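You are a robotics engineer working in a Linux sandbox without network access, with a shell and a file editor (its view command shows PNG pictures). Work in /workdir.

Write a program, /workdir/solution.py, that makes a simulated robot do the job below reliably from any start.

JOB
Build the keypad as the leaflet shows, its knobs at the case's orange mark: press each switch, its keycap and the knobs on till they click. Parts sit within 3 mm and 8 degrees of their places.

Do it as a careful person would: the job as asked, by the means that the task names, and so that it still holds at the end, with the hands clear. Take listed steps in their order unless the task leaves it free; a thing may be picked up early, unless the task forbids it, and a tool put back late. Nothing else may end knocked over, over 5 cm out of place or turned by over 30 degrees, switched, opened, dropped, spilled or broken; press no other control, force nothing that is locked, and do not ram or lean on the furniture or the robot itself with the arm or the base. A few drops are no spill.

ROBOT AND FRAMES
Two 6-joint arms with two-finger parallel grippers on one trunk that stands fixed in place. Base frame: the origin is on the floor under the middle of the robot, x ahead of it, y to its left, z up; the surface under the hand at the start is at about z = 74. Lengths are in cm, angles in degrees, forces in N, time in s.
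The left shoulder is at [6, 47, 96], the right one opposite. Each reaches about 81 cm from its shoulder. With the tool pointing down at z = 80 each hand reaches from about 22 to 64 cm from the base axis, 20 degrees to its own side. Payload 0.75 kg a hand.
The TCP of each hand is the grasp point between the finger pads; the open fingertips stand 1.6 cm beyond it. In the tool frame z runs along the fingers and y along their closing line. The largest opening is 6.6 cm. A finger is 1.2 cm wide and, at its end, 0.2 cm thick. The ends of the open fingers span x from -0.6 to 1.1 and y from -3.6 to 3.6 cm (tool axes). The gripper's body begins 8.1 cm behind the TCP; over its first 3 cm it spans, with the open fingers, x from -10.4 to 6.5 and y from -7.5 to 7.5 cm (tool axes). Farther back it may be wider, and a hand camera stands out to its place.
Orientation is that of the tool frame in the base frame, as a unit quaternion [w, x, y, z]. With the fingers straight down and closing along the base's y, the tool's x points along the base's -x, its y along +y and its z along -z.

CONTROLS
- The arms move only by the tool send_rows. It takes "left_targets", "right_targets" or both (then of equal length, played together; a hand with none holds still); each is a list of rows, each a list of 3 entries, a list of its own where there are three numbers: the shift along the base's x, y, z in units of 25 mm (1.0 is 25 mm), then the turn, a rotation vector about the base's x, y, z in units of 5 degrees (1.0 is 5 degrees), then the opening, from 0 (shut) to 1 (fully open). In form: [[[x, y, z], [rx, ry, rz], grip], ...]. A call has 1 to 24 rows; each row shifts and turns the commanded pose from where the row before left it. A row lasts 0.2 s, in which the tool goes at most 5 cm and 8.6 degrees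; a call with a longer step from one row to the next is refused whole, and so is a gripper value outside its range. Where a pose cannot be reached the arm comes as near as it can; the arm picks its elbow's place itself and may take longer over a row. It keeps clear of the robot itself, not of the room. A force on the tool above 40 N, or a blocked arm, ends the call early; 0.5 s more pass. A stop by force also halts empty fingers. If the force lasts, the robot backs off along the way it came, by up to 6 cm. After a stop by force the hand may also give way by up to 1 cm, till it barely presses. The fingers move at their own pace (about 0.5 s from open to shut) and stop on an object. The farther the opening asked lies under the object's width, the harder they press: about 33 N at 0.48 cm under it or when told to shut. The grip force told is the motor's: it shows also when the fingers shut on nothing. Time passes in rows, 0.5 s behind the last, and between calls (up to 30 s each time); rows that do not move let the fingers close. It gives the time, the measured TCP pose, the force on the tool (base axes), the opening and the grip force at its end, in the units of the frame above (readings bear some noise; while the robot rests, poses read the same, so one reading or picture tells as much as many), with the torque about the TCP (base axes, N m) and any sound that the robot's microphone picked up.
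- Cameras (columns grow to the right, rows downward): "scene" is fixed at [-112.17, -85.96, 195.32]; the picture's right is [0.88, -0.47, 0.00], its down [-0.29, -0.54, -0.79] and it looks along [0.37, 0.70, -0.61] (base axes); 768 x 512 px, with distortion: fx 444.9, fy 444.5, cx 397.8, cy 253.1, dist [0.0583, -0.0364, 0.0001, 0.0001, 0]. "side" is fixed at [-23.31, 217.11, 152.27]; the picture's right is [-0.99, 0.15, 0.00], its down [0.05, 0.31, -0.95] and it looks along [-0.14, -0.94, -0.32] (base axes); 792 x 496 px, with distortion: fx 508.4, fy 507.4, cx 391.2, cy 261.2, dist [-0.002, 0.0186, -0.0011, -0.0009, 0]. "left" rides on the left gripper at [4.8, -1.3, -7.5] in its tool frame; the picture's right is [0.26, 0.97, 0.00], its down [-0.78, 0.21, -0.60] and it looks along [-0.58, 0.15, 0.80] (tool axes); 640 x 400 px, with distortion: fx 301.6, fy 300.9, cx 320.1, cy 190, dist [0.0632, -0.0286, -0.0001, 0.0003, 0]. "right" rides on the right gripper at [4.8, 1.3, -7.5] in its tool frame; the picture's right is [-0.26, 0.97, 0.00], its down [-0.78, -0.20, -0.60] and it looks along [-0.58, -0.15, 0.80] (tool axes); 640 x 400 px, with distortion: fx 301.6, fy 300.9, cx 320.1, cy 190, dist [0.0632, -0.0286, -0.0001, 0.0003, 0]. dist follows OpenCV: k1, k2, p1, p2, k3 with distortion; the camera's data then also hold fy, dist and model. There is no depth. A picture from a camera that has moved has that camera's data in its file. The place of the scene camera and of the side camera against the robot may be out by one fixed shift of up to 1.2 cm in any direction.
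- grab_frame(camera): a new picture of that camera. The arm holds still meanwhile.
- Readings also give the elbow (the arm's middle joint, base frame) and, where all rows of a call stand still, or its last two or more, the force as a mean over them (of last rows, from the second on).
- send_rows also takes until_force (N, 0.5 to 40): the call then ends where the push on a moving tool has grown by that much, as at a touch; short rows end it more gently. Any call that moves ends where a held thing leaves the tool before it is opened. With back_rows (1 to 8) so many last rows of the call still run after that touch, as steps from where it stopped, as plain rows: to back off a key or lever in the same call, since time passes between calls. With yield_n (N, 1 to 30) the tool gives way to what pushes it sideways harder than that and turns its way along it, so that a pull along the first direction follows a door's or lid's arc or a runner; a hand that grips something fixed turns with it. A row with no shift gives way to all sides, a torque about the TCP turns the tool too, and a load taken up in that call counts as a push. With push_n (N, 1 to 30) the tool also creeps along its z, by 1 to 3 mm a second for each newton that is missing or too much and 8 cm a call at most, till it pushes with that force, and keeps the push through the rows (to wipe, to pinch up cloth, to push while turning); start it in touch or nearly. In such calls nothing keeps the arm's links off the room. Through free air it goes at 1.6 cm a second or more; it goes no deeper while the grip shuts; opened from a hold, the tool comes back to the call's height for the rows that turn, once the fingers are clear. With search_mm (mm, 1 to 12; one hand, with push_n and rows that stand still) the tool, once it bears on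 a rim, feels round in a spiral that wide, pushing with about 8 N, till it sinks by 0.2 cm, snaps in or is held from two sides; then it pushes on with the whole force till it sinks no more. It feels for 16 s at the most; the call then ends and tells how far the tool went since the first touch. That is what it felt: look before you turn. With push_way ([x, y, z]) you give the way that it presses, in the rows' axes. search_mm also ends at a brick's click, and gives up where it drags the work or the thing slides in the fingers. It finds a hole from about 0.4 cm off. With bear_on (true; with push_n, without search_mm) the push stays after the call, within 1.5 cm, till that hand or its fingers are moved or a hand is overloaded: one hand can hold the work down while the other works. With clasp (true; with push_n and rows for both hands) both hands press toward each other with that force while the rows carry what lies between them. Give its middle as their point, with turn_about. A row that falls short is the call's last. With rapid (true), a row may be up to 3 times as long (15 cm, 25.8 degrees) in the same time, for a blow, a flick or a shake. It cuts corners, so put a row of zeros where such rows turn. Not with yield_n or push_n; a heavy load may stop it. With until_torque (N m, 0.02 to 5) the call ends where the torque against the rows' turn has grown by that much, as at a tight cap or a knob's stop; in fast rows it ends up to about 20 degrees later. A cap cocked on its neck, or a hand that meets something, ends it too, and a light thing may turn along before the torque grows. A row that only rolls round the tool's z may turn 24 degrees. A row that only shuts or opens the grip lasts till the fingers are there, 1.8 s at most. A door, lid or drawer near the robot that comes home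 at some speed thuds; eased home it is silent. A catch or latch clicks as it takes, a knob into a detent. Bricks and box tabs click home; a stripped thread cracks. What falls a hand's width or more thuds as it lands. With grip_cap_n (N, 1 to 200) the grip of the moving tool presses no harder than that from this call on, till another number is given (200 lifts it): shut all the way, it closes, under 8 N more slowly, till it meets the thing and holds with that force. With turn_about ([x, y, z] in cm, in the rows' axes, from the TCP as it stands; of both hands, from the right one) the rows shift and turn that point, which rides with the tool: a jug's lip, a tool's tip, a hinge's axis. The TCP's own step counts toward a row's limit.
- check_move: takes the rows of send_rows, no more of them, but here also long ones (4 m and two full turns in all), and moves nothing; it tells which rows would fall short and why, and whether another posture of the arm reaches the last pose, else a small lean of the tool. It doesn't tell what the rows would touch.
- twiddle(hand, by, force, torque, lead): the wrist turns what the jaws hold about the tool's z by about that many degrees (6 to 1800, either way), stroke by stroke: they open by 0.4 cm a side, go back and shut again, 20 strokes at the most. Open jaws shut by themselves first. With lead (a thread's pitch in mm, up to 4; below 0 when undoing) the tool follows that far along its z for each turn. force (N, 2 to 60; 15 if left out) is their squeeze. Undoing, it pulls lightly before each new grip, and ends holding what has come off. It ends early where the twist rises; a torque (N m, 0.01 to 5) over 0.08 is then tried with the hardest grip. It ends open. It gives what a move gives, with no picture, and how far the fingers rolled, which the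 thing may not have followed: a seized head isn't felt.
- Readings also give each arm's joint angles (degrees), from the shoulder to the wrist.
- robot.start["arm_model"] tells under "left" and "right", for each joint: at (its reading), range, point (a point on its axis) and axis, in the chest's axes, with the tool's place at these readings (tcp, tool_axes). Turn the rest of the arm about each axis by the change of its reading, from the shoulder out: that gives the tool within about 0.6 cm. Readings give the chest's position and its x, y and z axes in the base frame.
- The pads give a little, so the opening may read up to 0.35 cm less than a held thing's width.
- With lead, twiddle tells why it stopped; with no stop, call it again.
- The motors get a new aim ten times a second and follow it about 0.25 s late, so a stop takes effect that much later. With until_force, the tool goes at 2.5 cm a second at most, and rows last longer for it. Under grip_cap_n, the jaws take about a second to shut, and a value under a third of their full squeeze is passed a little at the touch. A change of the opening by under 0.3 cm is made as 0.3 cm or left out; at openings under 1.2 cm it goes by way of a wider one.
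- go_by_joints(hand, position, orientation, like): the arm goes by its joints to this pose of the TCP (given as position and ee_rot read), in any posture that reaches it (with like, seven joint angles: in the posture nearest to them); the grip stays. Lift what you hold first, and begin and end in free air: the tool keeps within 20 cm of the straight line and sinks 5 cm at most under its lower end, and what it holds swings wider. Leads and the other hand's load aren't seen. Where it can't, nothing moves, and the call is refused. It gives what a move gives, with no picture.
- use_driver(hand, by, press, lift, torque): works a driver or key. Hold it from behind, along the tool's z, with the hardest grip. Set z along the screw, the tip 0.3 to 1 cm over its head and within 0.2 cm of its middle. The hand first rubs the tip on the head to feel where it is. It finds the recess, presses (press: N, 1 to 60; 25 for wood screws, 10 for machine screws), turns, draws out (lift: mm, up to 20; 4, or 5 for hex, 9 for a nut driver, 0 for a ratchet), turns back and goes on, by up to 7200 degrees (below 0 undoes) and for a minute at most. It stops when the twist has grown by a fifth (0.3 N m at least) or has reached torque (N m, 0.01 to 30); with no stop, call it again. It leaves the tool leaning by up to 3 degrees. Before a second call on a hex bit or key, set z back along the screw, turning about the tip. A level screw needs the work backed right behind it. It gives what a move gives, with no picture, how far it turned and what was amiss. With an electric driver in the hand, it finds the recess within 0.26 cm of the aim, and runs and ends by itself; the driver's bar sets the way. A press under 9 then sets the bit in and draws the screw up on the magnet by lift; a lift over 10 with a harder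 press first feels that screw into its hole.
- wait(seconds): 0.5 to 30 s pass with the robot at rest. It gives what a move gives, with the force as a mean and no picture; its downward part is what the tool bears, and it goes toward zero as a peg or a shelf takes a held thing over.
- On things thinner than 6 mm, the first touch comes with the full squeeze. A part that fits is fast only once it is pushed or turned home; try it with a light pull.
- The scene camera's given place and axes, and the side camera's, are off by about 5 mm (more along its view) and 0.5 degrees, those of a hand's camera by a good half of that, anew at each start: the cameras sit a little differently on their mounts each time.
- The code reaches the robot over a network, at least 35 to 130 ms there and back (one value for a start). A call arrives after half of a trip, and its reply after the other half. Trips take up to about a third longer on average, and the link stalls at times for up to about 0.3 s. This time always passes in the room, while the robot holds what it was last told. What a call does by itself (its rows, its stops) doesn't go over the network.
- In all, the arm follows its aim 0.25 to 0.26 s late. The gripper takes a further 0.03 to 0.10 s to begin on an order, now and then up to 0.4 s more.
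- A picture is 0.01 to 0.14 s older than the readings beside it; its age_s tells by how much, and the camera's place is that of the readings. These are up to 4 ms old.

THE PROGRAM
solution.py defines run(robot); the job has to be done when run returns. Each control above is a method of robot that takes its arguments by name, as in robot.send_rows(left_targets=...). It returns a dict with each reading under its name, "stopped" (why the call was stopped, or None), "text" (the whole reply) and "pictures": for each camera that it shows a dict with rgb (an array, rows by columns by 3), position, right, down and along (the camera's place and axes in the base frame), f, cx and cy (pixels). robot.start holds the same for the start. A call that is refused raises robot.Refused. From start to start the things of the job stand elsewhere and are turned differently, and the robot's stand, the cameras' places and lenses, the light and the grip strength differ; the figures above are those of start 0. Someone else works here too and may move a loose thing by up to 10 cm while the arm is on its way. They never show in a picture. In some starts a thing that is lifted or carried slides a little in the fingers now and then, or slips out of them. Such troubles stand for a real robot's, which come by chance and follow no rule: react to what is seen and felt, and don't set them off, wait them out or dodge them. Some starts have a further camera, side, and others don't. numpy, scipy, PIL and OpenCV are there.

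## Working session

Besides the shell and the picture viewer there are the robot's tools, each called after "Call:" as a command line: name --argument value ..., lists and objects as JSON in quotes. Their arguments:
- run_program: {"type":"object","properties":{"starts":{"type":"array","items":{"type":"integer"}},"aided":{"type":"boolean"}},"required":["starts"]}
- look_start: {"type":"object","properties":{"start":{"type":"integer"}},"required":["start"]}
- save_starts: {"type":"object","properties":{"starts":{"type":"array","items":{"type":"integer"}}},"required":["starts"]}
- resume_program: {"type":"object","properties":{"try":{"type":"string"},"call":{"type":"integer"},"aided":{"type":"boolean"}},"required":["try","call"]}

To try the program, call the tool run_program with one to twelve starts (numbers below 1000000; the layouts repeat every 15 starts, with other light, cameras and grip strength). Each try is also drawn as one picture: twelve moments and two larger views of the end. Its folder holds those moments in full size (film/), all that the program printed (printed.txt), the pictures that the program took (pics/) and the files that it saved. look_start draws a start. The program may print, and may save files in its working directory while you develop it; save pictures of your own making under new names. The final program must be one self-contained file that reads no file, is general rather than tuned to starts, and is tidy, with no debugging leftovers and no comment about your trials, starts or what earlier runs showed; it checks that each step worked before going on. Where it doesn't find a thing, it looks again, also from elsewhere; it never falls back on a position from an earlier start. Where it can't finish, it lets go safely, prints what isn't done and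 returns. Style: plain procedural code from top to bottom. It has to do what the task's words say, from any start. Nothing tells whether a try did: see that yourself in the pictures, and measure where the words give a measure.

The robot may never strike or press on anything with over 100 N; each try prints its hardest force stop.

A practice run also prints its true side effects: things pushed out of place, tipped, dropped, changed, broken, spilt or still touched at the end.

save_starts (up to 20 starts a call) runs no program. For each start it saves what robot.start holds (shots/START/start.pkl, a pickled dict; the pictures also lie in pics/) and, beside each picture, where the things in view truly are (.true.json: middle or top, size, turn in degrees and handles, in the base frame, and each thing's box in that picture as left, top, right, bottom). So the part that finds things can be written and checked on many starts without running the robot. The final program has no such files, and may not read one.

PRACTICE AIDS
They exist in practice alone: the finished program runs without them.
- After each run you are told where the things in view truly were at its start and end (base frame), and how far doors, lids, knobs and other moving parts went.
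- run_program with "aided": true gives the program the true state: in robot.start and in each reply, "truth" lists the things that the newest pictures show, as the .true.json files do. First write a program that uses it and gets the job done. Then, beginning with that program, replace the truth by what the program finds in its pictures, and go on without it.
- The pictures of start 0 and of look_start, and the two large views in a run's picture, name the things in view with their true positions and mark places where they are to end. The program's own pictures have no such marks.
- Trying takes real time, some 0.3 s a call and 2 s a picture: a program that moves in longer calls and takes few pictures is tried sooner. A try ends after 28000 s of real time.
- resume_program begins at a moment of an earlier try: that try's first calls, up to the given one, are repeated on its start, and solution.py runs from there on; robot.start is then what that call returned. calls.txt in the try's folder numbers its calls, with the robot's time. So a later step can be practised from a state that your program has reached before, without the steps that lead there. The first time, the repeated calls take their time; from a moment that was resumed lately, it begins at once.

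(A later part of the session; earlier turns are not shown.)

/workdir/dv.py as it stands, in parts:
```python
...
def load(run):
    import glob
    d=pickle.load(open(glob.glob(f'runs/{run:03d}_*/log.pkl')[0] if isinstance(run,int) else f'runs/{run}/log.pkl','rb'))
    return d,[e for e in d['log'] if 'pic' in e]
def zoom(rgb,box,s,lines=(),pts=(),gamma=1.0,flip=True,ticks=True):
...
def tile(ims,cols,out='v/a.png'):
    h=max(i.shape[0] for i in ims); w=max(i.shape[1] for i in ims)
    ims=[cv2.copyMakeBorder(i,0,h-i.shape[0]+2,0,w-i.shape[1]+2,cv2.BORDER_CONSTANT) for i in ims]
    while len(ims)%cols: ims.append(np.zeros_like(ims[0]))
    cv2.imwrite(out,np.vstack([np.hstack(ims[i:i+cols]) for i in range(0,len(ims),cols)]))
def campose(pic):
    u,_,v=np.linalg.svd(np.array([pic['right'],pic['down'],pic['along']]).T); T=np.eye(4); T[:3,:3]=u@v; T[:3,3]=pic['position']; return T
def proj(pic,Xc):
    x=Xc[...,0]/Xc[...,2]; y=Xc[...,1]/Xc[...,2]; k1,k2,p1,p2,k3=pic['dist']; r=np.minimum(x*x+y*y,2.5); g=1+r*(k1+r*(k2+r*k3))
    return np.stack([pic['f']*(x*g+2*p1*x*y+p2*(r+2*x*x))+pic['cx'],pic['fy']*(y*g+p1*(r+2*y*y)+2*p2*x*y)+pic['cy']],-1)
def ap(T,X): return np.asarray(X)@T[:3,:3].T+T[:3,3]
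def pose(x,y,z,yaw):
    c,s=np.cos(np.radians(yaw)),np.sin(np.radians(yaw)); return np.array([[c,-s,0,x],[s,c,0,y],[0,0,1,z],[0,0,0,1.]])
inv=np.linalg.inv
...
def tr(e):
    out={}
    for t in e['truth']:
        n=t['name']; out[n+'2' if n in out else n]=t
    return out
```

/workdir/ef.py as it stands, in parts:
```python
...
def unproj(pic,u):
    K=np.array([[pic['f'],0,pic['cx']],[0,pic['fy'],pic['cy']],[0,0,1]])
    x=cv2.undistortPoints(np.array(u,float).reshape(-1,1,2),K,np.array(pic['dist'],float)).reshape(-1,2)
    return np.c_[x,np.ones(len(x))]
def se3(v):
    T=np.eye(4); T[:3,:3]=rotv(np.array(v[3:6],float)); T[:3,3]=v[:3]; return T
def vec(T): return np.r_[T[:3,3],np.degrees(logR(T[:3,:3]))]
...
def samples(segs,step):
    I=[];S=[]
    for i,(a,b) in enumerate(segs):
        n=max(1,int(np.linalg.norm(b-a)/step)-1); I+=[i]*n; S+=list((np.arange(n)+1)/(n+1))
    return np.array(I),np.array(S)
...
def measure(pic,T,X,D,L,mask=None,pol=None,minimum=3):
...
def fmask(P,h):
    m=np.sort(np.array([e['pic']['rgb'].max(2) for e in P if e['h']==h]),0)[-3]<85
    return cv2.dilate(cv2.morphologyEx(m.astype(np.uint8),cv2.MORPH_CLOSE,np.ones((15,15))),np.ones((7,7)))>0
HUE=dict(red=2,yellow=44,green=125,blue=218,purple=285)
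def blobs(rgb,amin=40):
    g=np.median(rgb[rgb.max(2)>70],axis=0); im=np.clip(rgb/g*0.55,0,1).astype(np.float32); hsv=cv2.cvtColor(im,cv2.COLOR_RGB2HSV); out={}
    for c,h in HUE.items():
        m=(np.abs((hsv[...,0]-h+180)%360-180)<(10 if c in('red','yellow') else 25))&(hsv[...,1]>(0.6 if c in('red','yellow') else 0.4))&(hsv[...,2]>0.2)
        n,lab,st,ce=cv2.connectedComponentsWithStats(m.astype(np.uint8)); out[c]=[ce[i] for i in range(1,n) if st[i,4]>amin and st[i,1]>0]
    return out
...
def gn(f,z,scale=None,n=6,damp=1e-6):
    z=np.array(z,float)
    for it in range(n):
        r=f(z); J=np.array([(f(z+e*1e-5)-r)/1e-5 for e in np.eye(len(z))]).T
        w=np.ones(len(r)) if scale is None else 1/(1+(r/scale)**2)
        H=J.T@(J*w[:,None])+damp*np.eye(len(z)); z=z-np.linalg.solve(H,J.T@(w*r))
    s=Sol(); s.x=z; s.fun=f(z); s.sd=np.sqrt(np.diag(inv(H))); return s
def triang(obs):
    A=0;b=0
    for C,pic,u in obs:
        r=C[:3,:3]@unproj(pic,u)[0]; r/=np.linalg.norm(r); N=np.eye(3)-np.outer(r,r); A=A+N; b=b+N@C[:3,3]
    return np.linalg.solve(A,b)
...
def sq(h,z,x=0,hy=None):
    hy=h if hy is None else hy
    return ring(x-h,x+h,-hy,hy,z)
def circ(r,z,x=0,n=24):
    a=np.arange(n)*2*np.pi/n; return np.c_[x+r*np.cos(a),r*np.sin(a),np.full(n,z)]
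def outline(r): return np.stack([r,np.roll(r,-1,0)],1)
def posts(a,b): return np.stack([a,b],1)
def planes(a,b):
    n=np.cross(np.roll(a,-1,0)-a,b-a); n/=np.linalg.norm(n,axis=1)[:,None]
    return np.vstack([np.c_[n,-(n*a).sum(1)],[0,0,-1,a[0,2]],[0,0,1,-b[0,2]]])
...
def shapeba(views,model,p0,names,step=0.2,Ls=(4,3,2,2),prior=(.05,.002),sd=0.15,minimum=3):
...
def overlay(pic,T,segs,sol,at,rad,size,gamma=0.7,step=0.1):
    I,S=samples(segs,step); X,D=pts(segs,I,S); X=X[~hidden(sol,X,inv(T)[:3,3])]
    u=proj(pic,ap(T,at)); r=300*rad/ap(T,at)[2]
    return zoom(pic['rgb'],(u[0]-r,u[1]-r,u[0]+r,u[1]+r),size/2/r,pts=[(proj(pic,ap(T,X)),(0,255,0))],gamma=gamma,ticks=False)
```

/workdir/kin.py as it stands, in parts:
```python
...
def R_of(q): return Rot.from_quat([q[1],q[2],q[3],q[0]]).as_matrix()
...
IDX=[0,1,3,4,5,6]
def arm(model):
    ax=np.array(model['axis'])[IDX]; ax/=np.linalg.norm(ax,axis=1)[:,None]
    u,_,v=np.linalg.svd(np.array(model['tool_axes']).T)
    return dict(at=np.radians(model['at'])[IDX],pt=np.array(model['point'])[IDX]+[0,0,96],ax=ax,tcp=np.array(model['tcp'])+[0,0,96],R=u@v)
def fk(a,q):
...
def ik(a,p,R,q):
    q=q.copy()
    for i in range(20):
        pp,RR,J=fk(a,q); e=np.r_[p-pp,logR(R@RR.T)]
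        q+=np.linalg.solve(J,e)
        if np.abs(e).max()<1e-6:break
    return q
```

View /workdir/v/a.png

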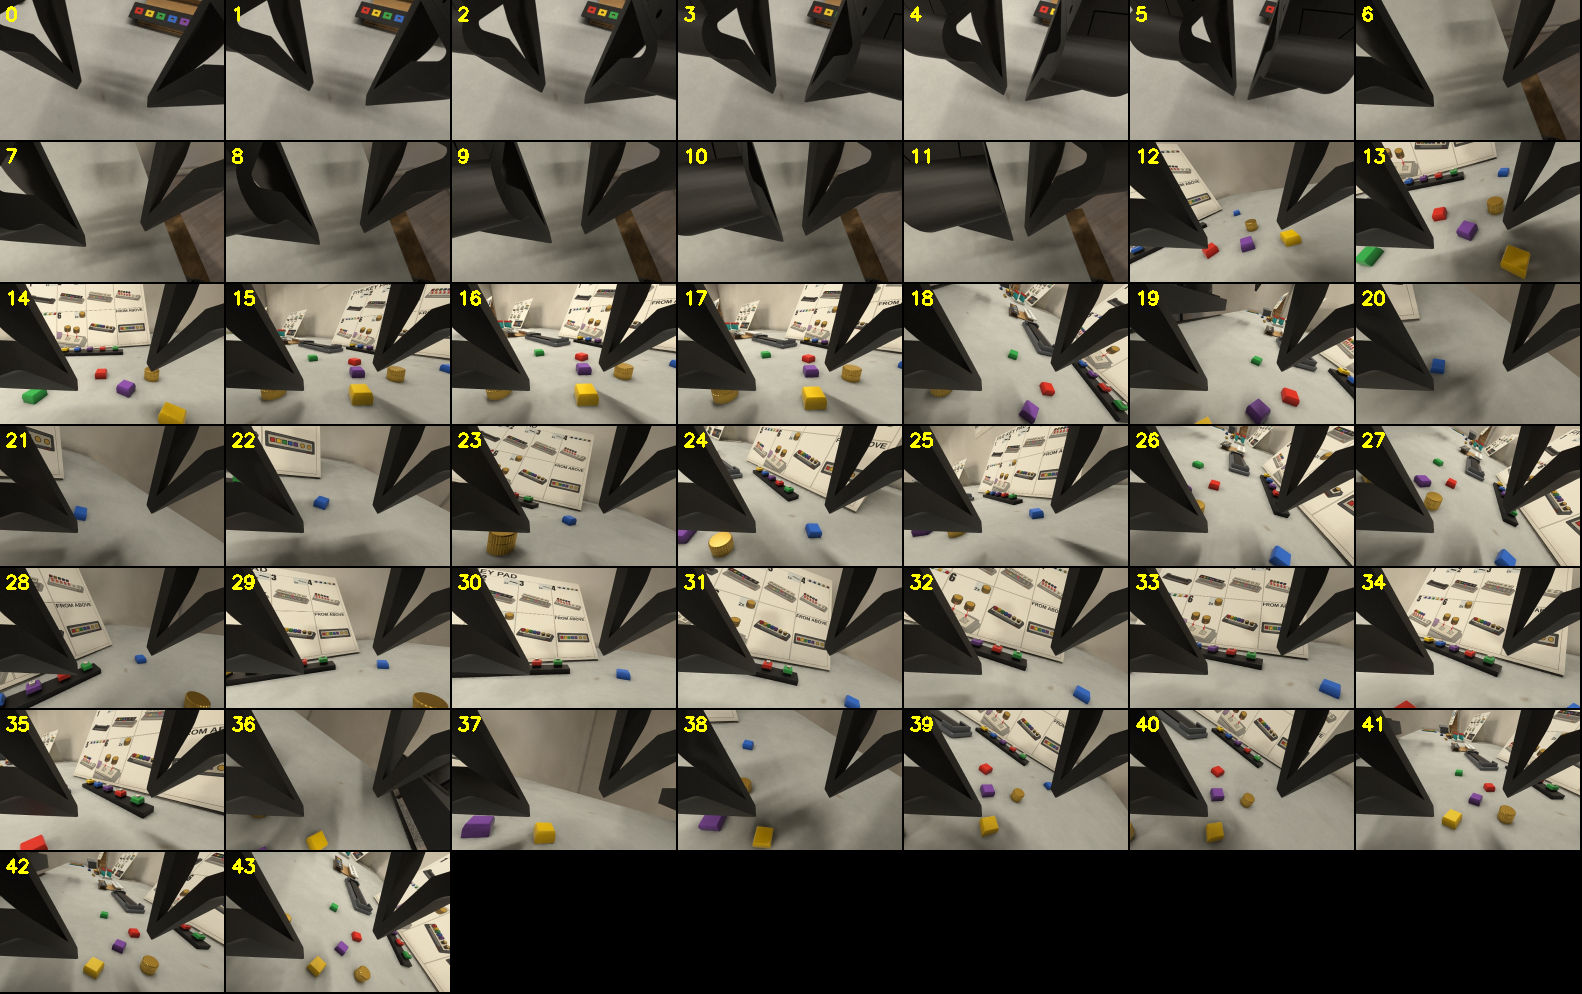

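View /workdir/v/b.png

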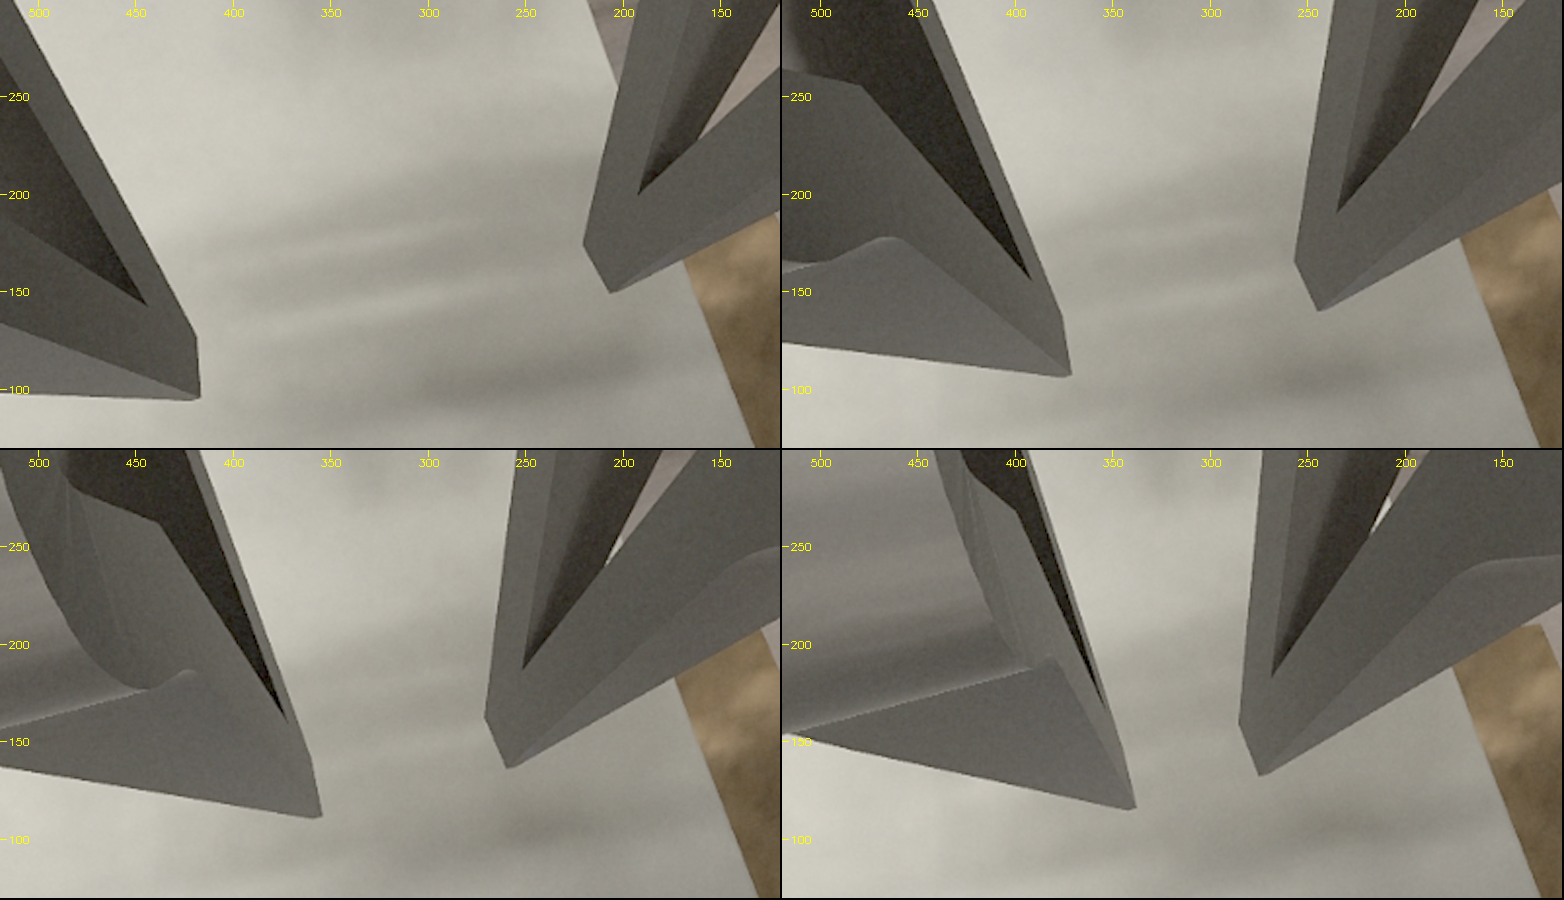

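```bash
cd /workdir; cat > ba3.py <<'EOF'
from ef import *
from kin import R_of
def T_of(p,R): T=np.eye(4); T[:3,:3]=R; T[:3,3]=p; return T
S=[pickle.load(open(f'shots/{i}/start.pkl','rb')) for i in list(range(15))+[15,22,37,1000]]
M={}
for h in('left','right'):
    Ms=[inv(T_of(s[h+'_position'],R_of(s[h+'_ee_rot'])))@campose(s['pictures'][h]) for s in S]; M[h]=np.mean(Ms,0); print(np.array2string(M[h][:3],precision=4),np.std(Ms,0).max())
d,P=load(8)
a=lambda X,Y,k:(500-(X-782*(k%2)-39)/1.95,250-(Y-450*(k//2)-97)/1.95)
cor={'A+':[(197,338),(1063,316),(311,758),(1123,752)],'B+':[(200,398),(1072,375),(322,816),(1137,808)],'A-':[(583,244),(1294,262),(485,717),(1238,723)],'B-':[(611,293),(1318,312),(507,768),(1260,776)]}
for n,us in cor.items():
    s=1 if n[1]=='+' else -1
    print(n,triang([(pose(0,-s*P[i]['r']['right_gripper_width']/2,0,0)@M['right'],P[i]['pic'],a(*u,k)) for k,(i,u) in enumerate(zip((6,8,9,10),us))]))
EOF
python3 ba3.py
```

```text
[[ 0.2566 -0.7758 -0.5764  4.8396]
 [ 0.9665  0.206   0.153  -1.2731]
 [ 0.0001 -0.5963  0.8027 -7.44  ]] 0.08550788074808659
[[-0.2555 -0.7762 -0.5764  4.8128]
 [ 0.9668 -0.2049 -0.1526  1.2802]
 [ 0.0004 -0.5962  0.8028 -7.4463]] 0.045224532935624444
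A+ [ 0.198 -0.132  1.113]
B+ [ 1.216 -0.129  1.055]
A- [ 0.2   -0.088  1.048]
B- [ 1.168 -0.116  1.089]
```

```bash
cd /workdir; cat >> ba3.py <<'EOF'
for h in M:
    print(h,np.array([vec(inv(M[h])@inv(T_of(s[h+'_position'],R_of(s[h+'_ee_rot'])))@campose(s['pictures'][h])) for s in S]).std(0))
    V=np.array([vec(inv(M[h])@inv(T_of(e['r'][h+'_position'],R_of(e['r'][h+'_ee_rot'])))@campose(e['pic'])) for e in P if e['h']==h]); print('  run',V.mean(0),V.std(0))
par=dict(xa=.2,xb=1.2,zt=1.08,y0=0,da=0.15,ox=.45,oy=.6,th=.1,mx=0,my=0,mz=0,yr=-.12,dy=0)
def fingers(p,w,far=None):
    xa,xb,zt,y0,da,ox,oy,th,mx,my,mz,yr,dy=p; E=[]
    for s in(1,-1):
        y=w/2+y0
        E+=[[[xa,s*y,zt],[xb,s*y,zt]],[[xa,s*y,zt],[xa-3*da,s*(y+3*dy),zt-3]],[[xb,s*(y+th),zt],[xb+2*ox,s*(y+th+2*oy),zt-2]]]
    return np.array(E)
z=np.array(list(par.values())); z0=z.copy(); I,Sx=samples(fingers(z,6),0.1)
def Tm(z,h): return inv(M[h])@(pose(*z[8:11],0) if h=='left' else pose(0,z[11],0,0))
ids=[0,1,2,3,6,7,8,9]
for L in(14,10,6,4,2,2):
    Ms=[measure(P[i]['pic'],Tm(z,P[i]['h']),*pts(fingers(z,P[i]['r'][P[i]['h']+'_gripper_width']),I,Sx),L,minimum=15) for i in ids]
    f=lambda z:np.concatenate([((proj(P[i]['pic'],ap(Tm(z,P[i]['h']),pts(fingers(z,P[i]['r'][P[i]['h']+'_gripper_width']),I,Sx)[0][ok]))-v[ok])*n[ok]).sum(1) for i,(v,n,ok,b) in zip(ids,Ms)]+[(z-z0)*.3])
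    s=gn(f,z,L/3); z=s.x
print(dict(zip(par,z.round(3).tolist())),np.median(np.abs(s.fun)),s.sd)
X,D=pts(fingers(z,6.59),I,Sx)
for h in M:
    out=[]
    for st in S:
        pic=st['pictures'][h]; m=np.zeros(6)
        for L in(25,20,14,10,6,3,2):
            v,n,ok,b=measure(pic,inv(M[h])@se3(m),X,D,L,minimum=12)
            s=gn(lambda m:np.r_[((proj(pic,ap(inv(M[h])@se3(m),X[ok]))-v[ok])*n[ok]).sum(1),np.tile(m*[.3,.3,.3,30,30,30],20)],m,L/3); m=s.x
        out.append(np.r_[vec(se3(m)),np.median(np.abs(s.fun[:ok.sum()]))])
    print(h,np.mean(out,0),np.std(out,0),np.max(out,0)[-1],out[0])
EOF
python3 ba3.py | tail -n +11
```

```text
left [0.082 0.067 0.048 0.061 0.048 0.066]
  run [-0.164 -0.01   0.002 -0.072  0.011  0.092] [0.006 0.015 0.008 0.029 0.035 0.024]
right [0.045 0.039 0.026 0.088 0.078 0.065]
  run [ 0.035 -0.023 -0.036 -0.061 -0.025  0.074] [0.031 0.028 0.037 0.053 0.05  0.056]
{'xa': 0.212, 'xb': 1.177, 'zt': 1.092, 'y0': -0.025, 'da': 0.369, 'ox': 0.162, 'oy': 0.996, 'th': -1.802, 'mx': -0.173, 'my': -0.119, 'mz': 0.553, 'yr': -0.124, 'dy': 0.104} 0.10982619647742597 [0.013 0.032 0.021 0.006 0.008 0.082 2.618 1.044 0.006 0.003 0.014 0.003 0.003]
left [-0.221  0.031  1.044  0.076  0.017  0.344  0.145] [0.212 0.15  0.429 0.088 0.052 0.402 0.052] 0.2570724263769576 [-0.212 -0.096  1.273  0.087  0.071  0.501  0.193]
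right [-0.086 -0.004  1.061 -0.004  0.022 -0.196  0.158] [0.173 0.188 0.371 0.094 0.06  0.904 0.081] 0.41604738943429764 [-0.254  0.21   1.151 -0.063  0.046 -0.487  0.154]
```

```bash
cd /workdir; sed -i 's/+\[(z-z0)\*.3\])/+[(z-z0)*.3]+[[(z[7]-.1)*300,z[12]*0]]*50)/; s/ox=.45,oy=.6/ox=.4,oy=.4/' ba3.py; cat >> ba3.py <<'EOF'
    print(np.array(out)[:,[0,1,2,5,6]].T.round(2))
ims=[]
for i in(0,3,6,9):
    X,D=pts(fingers(z,P[i]['r'][P[i]['h']+'_gripper_width']),I,Sx); ims.append(zoom(P[i]['pic']['rgb'],(120,70,520,270),1.7,pts=[(proj(P[i]['pic'],ap(Tm(z,P[i]['h']),X)),(0,255,0))],gamma=.5))
tile(ims,2)
EOF
python3 ba3.py | tail -n +15
```

```text
{'xa': 0.214, 'xb': 1.226, 'zt': 1.089, 'y0': -0.026, 'da': 0.367, 'ox': 0.227, 'oy': 0.309, 'th': 0.1, 'mx': -0.173, 'my': -0.12, 'mz': 0.553, 'yr': -0.123, 'dy': 0.103} 0.10698051004286036 [0.013 0.009 0.02  0.005 0.008 0.026 0.097 0.    0.005 0.003 0.013 0.003 0.003]
left [-0.314  0.006  0.5    0.227 -0.169  0.22   0.136] [0.206 0.145 0.289 0.082 0.109 0.387 0.029] 0.24168368257920564 [-0.339 -0.124  0.504  0.271  0.004  0.401  0.158]
[[-0.34 -0.24 -0.11 -0.18 -0.36 -0.41 -0.51 -0.4  -0.39 -0.47  0.12 -0.39 -0.12 -0.36 -0.71  0.1  -0.16 -0.53 -0.5 ]
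 [-0.12 -0.   -0.1  -0.1  -0.3   0.13  0.29  0.07  0.16  0.24 -0.08 -0.09 -0.05 -0.08  0.08 -0.01 -0.11 -0.    0.19]
 [ 0.5   0.23  0.47  0.81  0.58  0.45  0.96  0.7   0.49  0.88  0.12  0.41  0.27  0.07  0.69 -0.19  0.56  0.72  0.75]
 [ 0.4   0.02  0.36  0.24  0.5   0.4   0.39  0.27  0.29  0.27  0.02  0.42  0.28  0.48  0.34  0.39  0.22 -1.33  0.22]
 [ 0.16  0.11  0.12  0.11  0.13  0.12  0.16  0.14  0.12  0.12  0.14  0.12  0.15  0.12  0.14  0.13  0.12  0.24  0.13]]
right [-0.191  0.012  0.44  -0.187 -0.161 -0.36   0.118] [0.193 0.184 0.223 0.122 0.11  0.179 0.013] 0.14047207441525467 [-0.385  0.239  0.413 -0.287 -0.23  -0.27   0.14 ]
[[-0.38  0.11 -0.08 -0.24 -0.02 -0.19 -0.38  0.05 -0.36  0.09  0.02 -0.62 -0.31 -0.34 -0.29 -0.16  0.01 -0.33 -0.22]
 [ 0.24 -0.3  -0.04  0.03  0.09 -0.37 -0.17  0.28  0.11  0.04  0.08 -0.16  0.37  0.   -0.06  0.05 -0.13 -0.02  0.2 ]
 [ 0.41  0.43  0.65  0.62  0.57  0.89  0.77  0.04  0.47  0.51  0.3   0.39  0.58  0.52  0.28  0.14 -0.    0.36  0.41]
 [-0.27  0.03 -0.28 -0.21 -0.18 -0.49 -0.45 -0.7  -0.39 -0.62 -0.49 -0.15 -0.39 -0.37 -0.24 -0.34 -0.61 -0.48 -0.21]
 [ 0.14  0.1   0.09  0.13  0.1   0.13  0.12  0.12  0.12  0.13  0.11  0.13  0.11  0.11  0.12  0.13  0.13  0.14  0.1 ]]
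```

View /workdir/v/a.png

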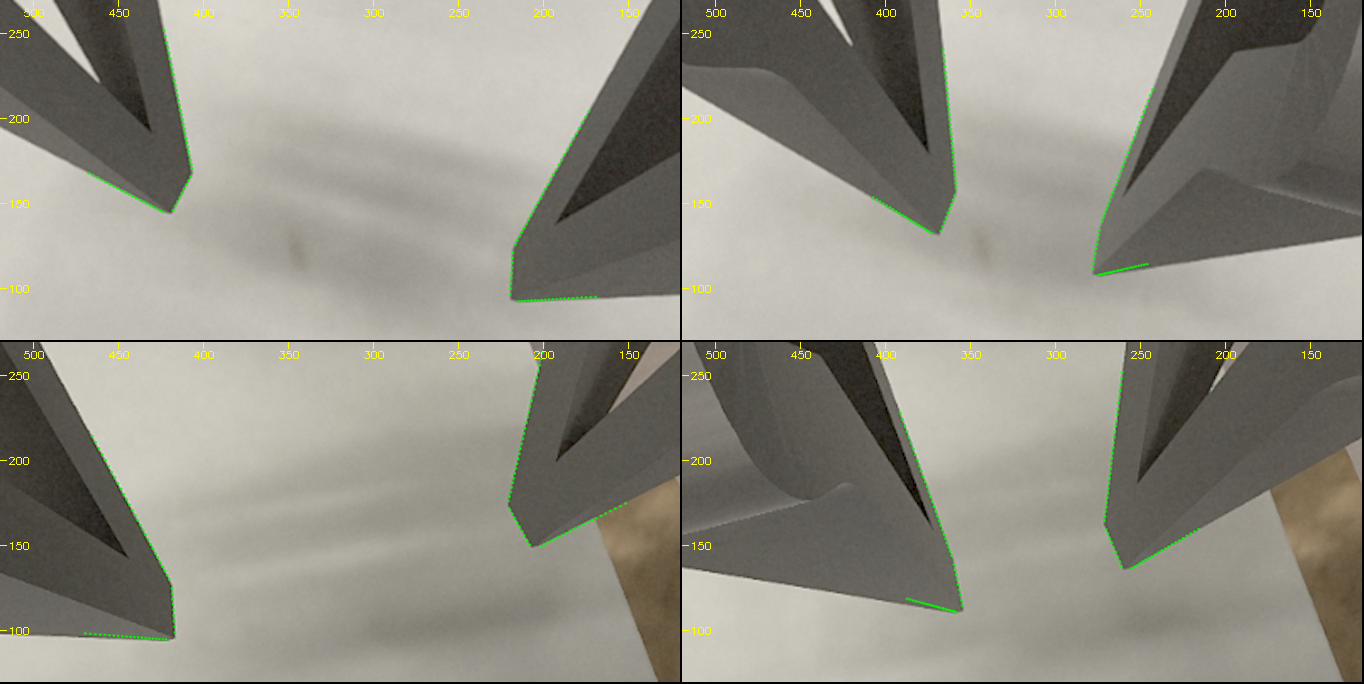

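```bash
cd /workdir; sed -i 's/ox=.4,oy=.4/ox=.1,oy=.5/; s/(z\[7\]-.1)\*300/(z[7]-.1)*30/' ba3.py; python3 ba3.py | tail -n +15 | grep -v '^ *\[' | cut -c1-260
cat > cal2.py <<'EOF'
from ef import *
from kin import *
def T_of(p,R): T=np.eye(4); T[:3,:3]=R; T[:3,3]=p; return T
d,P=load(8); h='right'; a=arm(d['start']['arm_model'][h]); ids=[i for i,e in enumerate(P) if e['h']==h and e['tag']=='pic']
M=np.mean([inv(T_of(P[i]['r'][h+'_position'],R_of(P[i]['r'][h+'_ee_rot'])))@campose(P[i]['pic']) for i in ids],0)
Q={}
for i in ids:
    T=campose(P[i]['pic'])@inv(M); Q[i]=ik(a,T[:3,3],T[:3,:3],np.radians(P[i]['r'][h+'_joint angles'])[IDX])
TR={}
for e in P: TR.update(tr(e))
def cam(z,i): return T_of(*fk(a,Q[i]+z[:6])[:2])@se3(z[6:12])@M
B={i:blobs(P[i]['pic']['rgb'],150) for i in ids}; z=np.zeros(12)
for g in(45,20,8):
    obs=[]
    for i in ids:
        for c in HUE:
            X=np.array(TR[c+' keycap']['centre']); Xc=ap(inv(cam(z,i)),X); u=proj(P[i]['pic'],Xc)
            if B[i][c] and Xc[2]>3:
                v=min(B[i][c],key=lambda v:np.linalg.norm(v-u))
                if np.linalg.norm(v-u)<g: obs.append((i,X,v))
    def f(z):
        C={i:inv(cam(z,i)) for i in ids}
        return np.concatenate([proj(P[i]['pic'],ap(C[i],X))-v for i,X,v in obs]+[z*np.r_[[3]*6,[.5]*3,[30]*3]]*10)
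    s=gn(f,z,g/4); z=s.x; print(len(obs),np.median(np.abs(s.fun)),np.degrees(z[:6]),vec(se3(z[6:])))
C={i:cam(z,i) for i in ids}; pickle.dump(C,open('cams8.pkl','wb'))
ims=[]
for i,n in((30,'green key switch'),(31,'red key switch'),(35,'green key switch'),(28,'green key switch'),(28,'purple key switch'),(15,'yellow keycap'),(43,'yellow keycap'),(39,'purple keycap'),(16,'brass knob2'),(42,'brass knob2')):
    t=TR[n] if 'knob' not in n else dict(centre=[43.6,-10.5,74.8],yaw=0,size=[2,2,1.6]); T=inv(C[i])@pose(*t['centre'],t['yaw']); hx,hy,hz=np.array(t['size'])/2
    ims.append(overlay(P[i]['pic'],T,np.concatenate([outline(sq(hx,-hz)),outline(sq(hx,hz))]),[],[0,0,0],1.6,310,.6,.2))
tile(ims,5)
EOF
python3 cal2.py
```

```text
{'xa': 0.213, 'xb': 1.235, 'zt': 1.093, 'y0': -0.026, 'da': 0.365, 'ox': 0.151, 'oy': 0.578, 'th': 0.101, 'mx': -0.175, 'my': -0.12, 'mz': 0.551, 'yr': -0.122, 'dy': 0.102} 0.11957045748993456 [0.013 0.009 0.02  0.005 0.008 0.009 0.026 0.005 0.005 0.003 0.013 
left [-0.324 -0.001  0.485  0.131 -0.031 -0.078  0.106] [0.209 0.144 0.284 0.099 0.112 0.362 0.022] 0.18678144571694605 [-0.35  -0.131  0.487  0.202  0.139  0.137  0.109]
right [-0.2    0.019  0.434 -0.073 -0.12  -0.085  0.095] [0.196 0.184 0.224 0.133 0.09  0.189 0.016] 0.13951487140337437 [-0.395  0.245  0.399 -0.184 -0.151 -0.038  0.14 ]
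57 0.2108017280670719 [ 1.475 -0.039  0.296 -2.355 -1.792  0.369] [-0.422  0.118  0.49   0.118  0.031  0.004]
74 0.3763660418449104 [ 1.581 -0.125  0.416 -2.521 -1.895  0.703] [-0.458  0.196  0.415  0.719  0.645  0.006]
68 0.32846657172414157 [ 1.585 -0.06   0.342 -2.539 -1.878  0.562] [-0.458  0.178  0.381  0.627  0.662  0.005]
```

View /workdir/v/a.png

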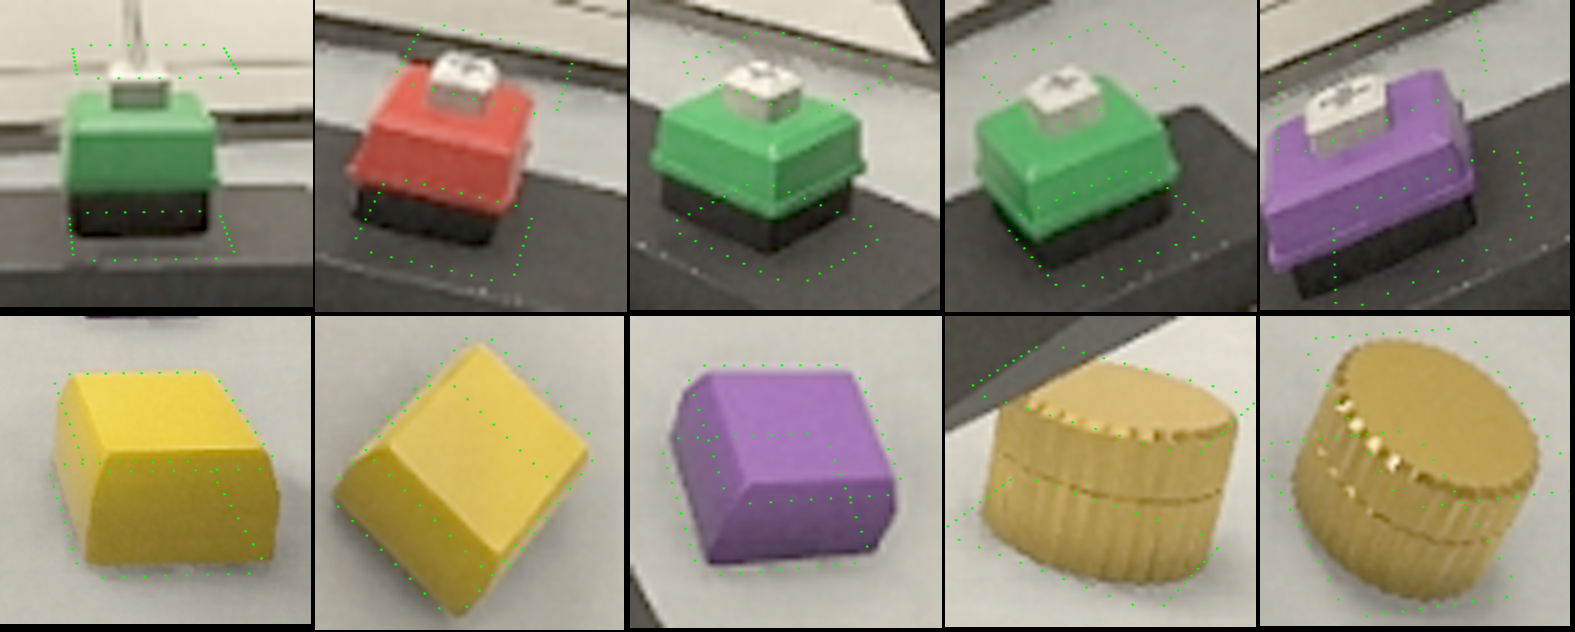

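```bash
cd /workdir; cat > ba4.py <<'EOF'
from ef import *
d,P=load(8); C=pickle.load(open('cams8.pkl','rb')); mask=fmask([e for e in P if e['tag']=='pic'],'right')
TR={}
for e in P: TR.update(tr(e))
def views(To,rad,dmax):
    out=[]
    for i in C:
        T=inv(C[i])@To; X=ap(T,np.r_[sq(rad,0),sq(rad,1.5)]); u=np.round(proj(P[i]['pic'],X)).astype(int)
        if X[:,2].min()>3 and np.linalg.norm(T[:3,3])<dmax and (u>2).all() and (u<[637,397]).all() and not mask[u[:,1],u[:,0]].any(): out.append((P[i]['pic'],T,mask))
    return out
par=dict(h0=.9,z1=.6,h1=.9,z2=1.05,h2=.75)
def cap(p):
    h0,z1,h1,z2,h2=p; a,b,c=sq(h0,0),sq(h1,z1),sq(h2,z2)
    return np.concatenate([outline(a),outline(c),posts(a,b),posts(b,c)]),[planes(a,b),planes(b,c)]
V=sum([views(pose(*TR[c+' keycap']['centre'][:2],74,TR[c+' keycap']['yaw']),.9,13) for c in HUE],[])[:24]
p,Ts=shapeba(V,cap,list(par.values()),list(par),0.08,(4,3,2,1.5),(.08,.003)); ims=[overlay(v[0],T,*cap(p),[0,0,.5],1.6,260,.6) for v,T in list(zip(V,Ts))[:18:3]]
par=dict(x=0,y=0,z=0,hb=.7,zb=.5,hf=.78,zf=.58,ht0=.74,zt=1.1,ht=.66,hs=.28,zs=1.5)
def sw(p):
    x,y,z,hb,zb,hf,zf,ht0,zt,ht,hs,zs=p; R=[(sq(hb,0),sq(hb,zb)),(sq(hf,zb),sq(hf,zf)),(sq(ht0,zf),sq(ht,zt)),(sq(hs,zt),sq(hs,zs))]; R=[(a+[x,y,z],b+[x,y,z]) for a,b in R]
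    return np.concatenate([outline(R[0][0]),posts(*R[0]),outline(R[1][0]),posts(*R[2]),outline(R[2][1]),outline(R[3][0]),outline(R[3][1]),posts(*R[3])]),[planes(*r) for r in R]
V=sum([views(pose(58.5,1.4,74.9,-96)@pose(k*3.6,0,0,0),.8,16) for k in (1,2)],[]); print(len(V))
p,Ts=shapeba(V,sw,list(par.values()),list(par),0.08,(3,2,1.5,1.5),(.08,.003)); ims+=[overlay(v[0],T,*sw(p),[0,0,.7],1.4,260,.6) for v,T in list(zip(V,Ts))[-6:]]
par=dict(x=0,y=0,z=0,yaw=0,hx=9.2,hy=1.4,h=.9)
def hol(p):
    x,y,z,yaw,hx,hy,h=p; T=pose(x,y,z,yaw*5); a,b=ap(T,sq(hx,0,0,hy)),ap(T,sq(hx,h,0,hy))
    return np.concatenate([outline(a),outline(b),posts(a,b)]),[planes(a,b)]+[planes(sq(.8,.9,k*3.6),sq(.8,2.2,k*3.6)) for k in range(-2,3)]
shapeba([(P[i]['pic'],inv(C[i])@pose(58.5,1.4,74,-96),mask) for i in (18,24,28,29,30,31,32,33,34,35)],hol,list(par.values()),list(par),.15,(4,3,2))
par=dict(x=0,y=0,z=0,r=1.,h=1.6,rt=.95)
def knob(p):
    x,y,z,r,h,rt=p; a,b=circ(r,0,n=40)+[x,y,z],circ(rt,h,n=40)+[x,y,z]
    return np.concatenate([outline(a),outline(b)]),[planes(a,b)]
V=views(pose(43.6,-10.5,74,0),.8,16)
p,Ts=shapeba(V,knob,list(par.values()),list(par),0.08,(3,2,1.5,1.5),(.08,.003)); ims+=[overlay(v[0],T,*knob(p),[0,0,.7],1.7,260,.6) for v,T in list(zip(V,Ts))[-6:]]
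tile(ims,6)
EOF
python3 ba4.py
```

```text
{'h0': 0.874, 'z1': 0.73, 'h1': 0.893, 'z2': 1.157, 'h2': 0.749} med 0.156
sd [0.006 0.024 0.005 0.011 0.003]
0
{'x': 0.0, 'y': 0.0, 'z': 0.0, 'hb': 0.7, 'zb': 0.5, 'hf': 0.78, 'zf': 0.58, 'ht0': 0.74, 'zt': 1.1, 'ht': 0.66, 'hs': 0.28, 'zs': 1.5} med 0.0
sd [0.158 0.158 0.158 0.158 0.158 0.158 0.158 0.158 0.158 0.158 0.158 0.158]
{'x': 0.037, 'y': -0.061, 'z': -0.025, 'yaw': 0.028, 'hx': 8.938, 'hy': 1.405, 'h': 0.843} med 0.1
sd [0.055 0.06  0.035 0.017 0.046 0.007 0.004]
{'x': 0.0, 'y': 0.0, 'z': 0.0, 'r': 1.0, 'h': 1.6, 'rt': 0.95} med 0.0
sd [0.158 0.158 0.158 0.158 0.158 0.158]
```

View /workdir/v/a.png

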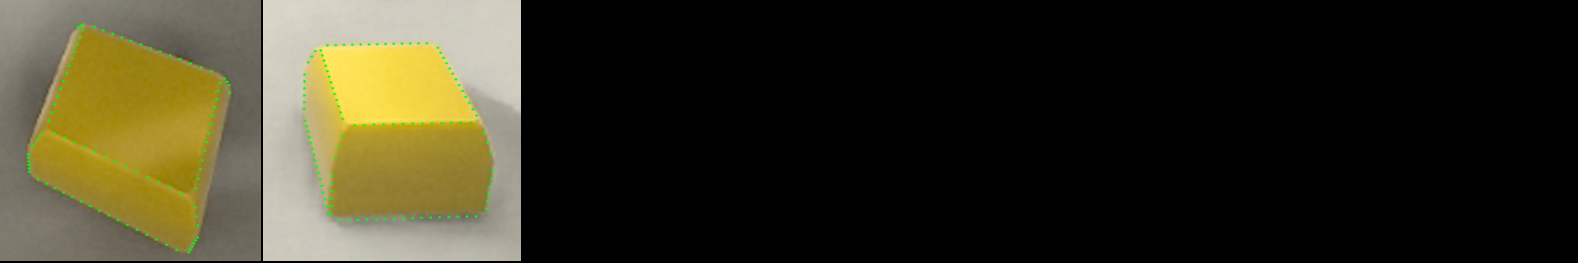

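```bash
cd /workdir; sed -i "s/mask=fmask(\[e for e in P if e\['tag'\]=='pic'\],'right')/mask=cv2.dilate((np.sort([e['pic']['rgb'].max(2) for e in P[12:]],0)[-2]<75).astype(np.uint8),np.ones((3,3)))>0; print(mask.mean())/; s/,.9,13)/,.9,16)/; s/,.8,16)/,.8,20)/g" ba4.py; python3 ba4.py
```

```text
0.3039609375
{'h0': 0.892, 'z1': 0.705, 'h1': 0.882, 'z2': 1.09, 'h2': 0.749} med 0.136
sd [0.004 0.021 0.004 0.006 0.002]
13
{'x': -0.082, 'y': -0.1, 'z': 0.005, 'hb': 0.685, 'zb': 0.496, 'hf': 0.763, 'zf': 0.579, 'ht0': 0.734, 'zt': 1.053, 'ht': 0.681, 'hs': 0.271, 'zs': 1.456} med 0.163
sd [0.033 0.082 0.046 0.007 0.009 0.01  0.157 0.022 0.009 0.007 0.005 0.011]
{'x': 0.029, 'y': -0.065, 'z': -0.023, 'yaw': 0.028, 'hx': 8.945, 'hy': 1.405, 'h': 0.842} med 0.102
sd [0.054 0.059 0.035 0.017 0.046 0.007 0.004]
{'x': 0.014, 'y': -0.03, 'z': 0.071, 'r': 0.99, 'h': 1.491, 'rt': 0.987} med 0.077
sd [0.052 0.034 0.051 0.008 0.012 0.005]
```

View /workdir/v/a.png

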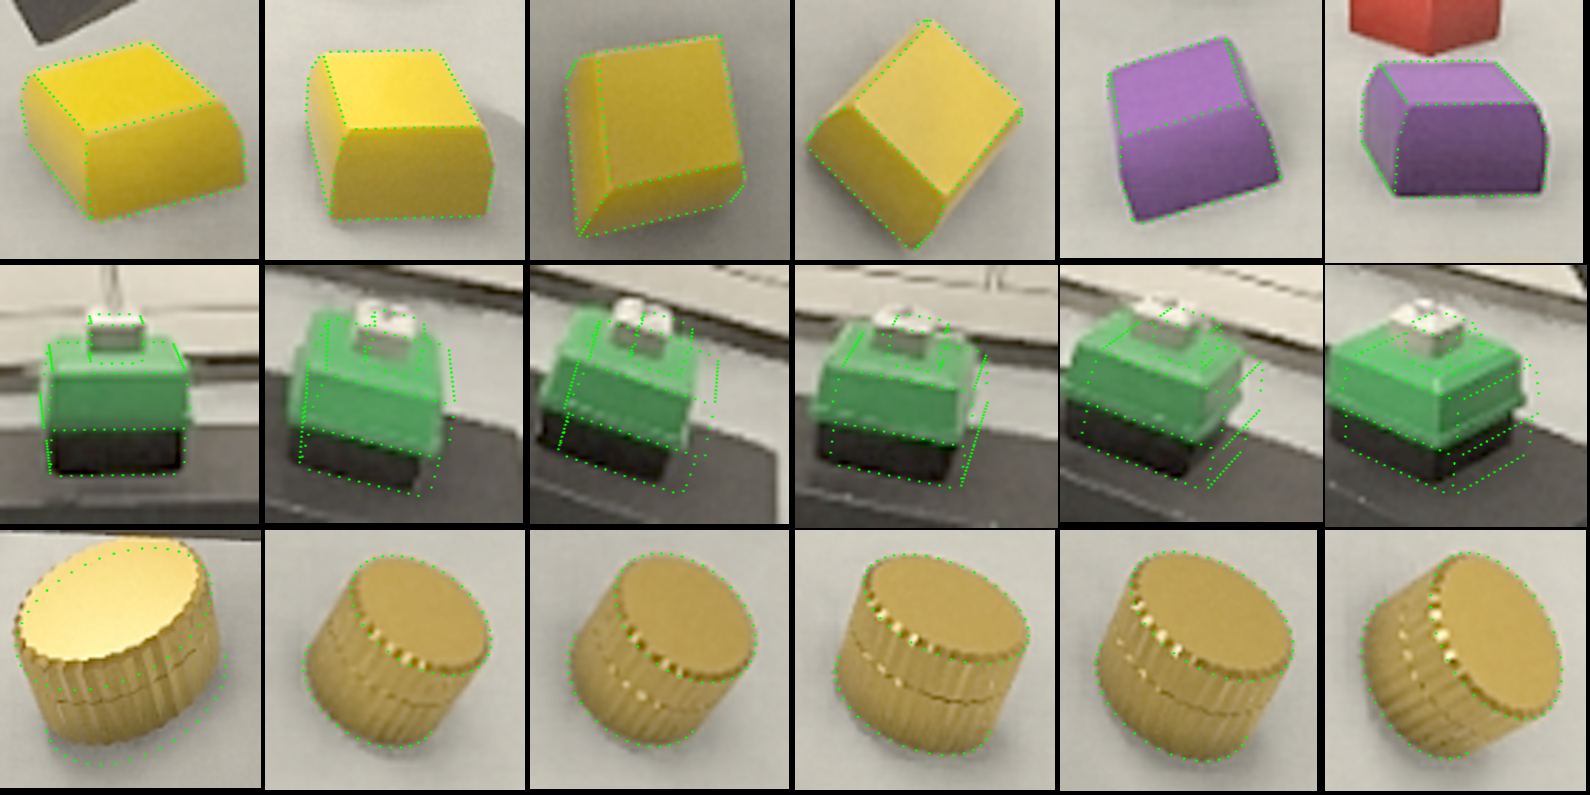

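```bash
cd /workdir; python3 - <<'EOF'
src=open('ba4.py').read()
exec(src[:src.index('par=dict(h0')])
par=dict(z=0,hb=.69,zb=.5,hf=.77,zf=.58,ht0=.735,zt=1.08,ht=.68,hs=.28,zs=1.48)
def sw(p):
    z,hb,zb,hf,zf,ht0,zt,ht,hs,zs=p; R=[(sq(hb,0),sq(hb,zb)),(sq(hf,zb),sq(hf,zf)),(sq(ht0,zf),sq(ht,zt)),(sq(hs,zt),sq(hs,zs))]; R=[(a+[0,0,z],b+[0,0,z]) for a,b in R]
    return np.concatenate([outline(R[0][0]),posts(*R[0]),outline(R[1][0]),posts(*R[2]),outline(R[2][1]),outline(R[3][0]),outline(R[3][1]),posts(*R[3])]),[planes(*r) for r in R]
V=[]
for k,c in((0,'purple'),(1,'red'),(2,'green')):
  for pic,T,m in views(pose(58.5,1.4,74.87,-96)@pose(k*3.6,0,0,0),.8,18):
    X=ap(T,[0,0,.78]); u=proj(pic,X); B=blobs(pic['rgb'],150)[c]
    if not B: continue
    v=min(B,key=lambda v:np.linalg.norm(v-u))
    if np.linalg.norm(v-u)<8:
        T=T.copy(); T[:3,3]+=unproj(pic,v)[0]*X[2]-X; V.append((pic,T,m))
p,Ts=shapeba(V,sw,list(par.values()),list(par),0.08,(2,2,1.5,1.5),(.08,.003)); ims=[overlay(v[0],T,*sw(p),[0,0,.7],1.4,260,.6) for v,T in list(zip(V,Ts))[-6:]]
d,P=load(5); res=pickle.load(open('ba1.pkl','rb')); mask=fmask(P,'left')
par=dict(h=.58,z=.45,r=.3,zs=1.5,t=.2)
def enc(p):
    h,z,r,zs,t=p; E=[outline(sq(9,-t,0,2))];S=[planes(sq(9,-t,0,2),sq(9,0,0,2))]
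    for x in(4.4,7.4):
        E+=[outline(sq(h,0,x)),outline(sq(h,z,x)),outline(circ(r,zs,x,16))]; S+=[planes(sq(h,0,x),sq(h,z,x)),planes(circ(r,0,x),circ(r,zs,x))]
    return np.concatenate(E),S
ids=[0,1,2,3,4,5,7,8,10,11,19,20,21,22,23]
p,Ts=shapeba([(P[i]['pic'],res[i],mask) for i in ids],enc,list(par.values()),list(par),0.12,(3,2,1.5),(.003,.0002))
ims+=[overlay(P[i]['pic'],Ts[ids.index(i)],*enc(p),[5.5,0,.7],3,260,.6) for i in (3,4,11,20,21,23)]
tile(ims,6)
EOF
```

```text
0.3039609375
{'z': 0.071, 'hb': 0.68, 'zb': 0.5, 'hf': 0.785, 'zf': 0.58, 'ht0': 0.719, 'zt': 1.067, 'ht': 0.727, 'hs': 0.263, 'zs': 1.424} med 0.093
sd [0.093 0.013 0.055 0.068 0.158 0.024 0.019 0.013 0.014 0.024]
{'h': 0.6, 'z': 0.539, 'r': 0.309, 'zs': 1.459, 't': 0.167} med 0.155
sd [0.002 0.005 0.003 0.005 0.005]
```

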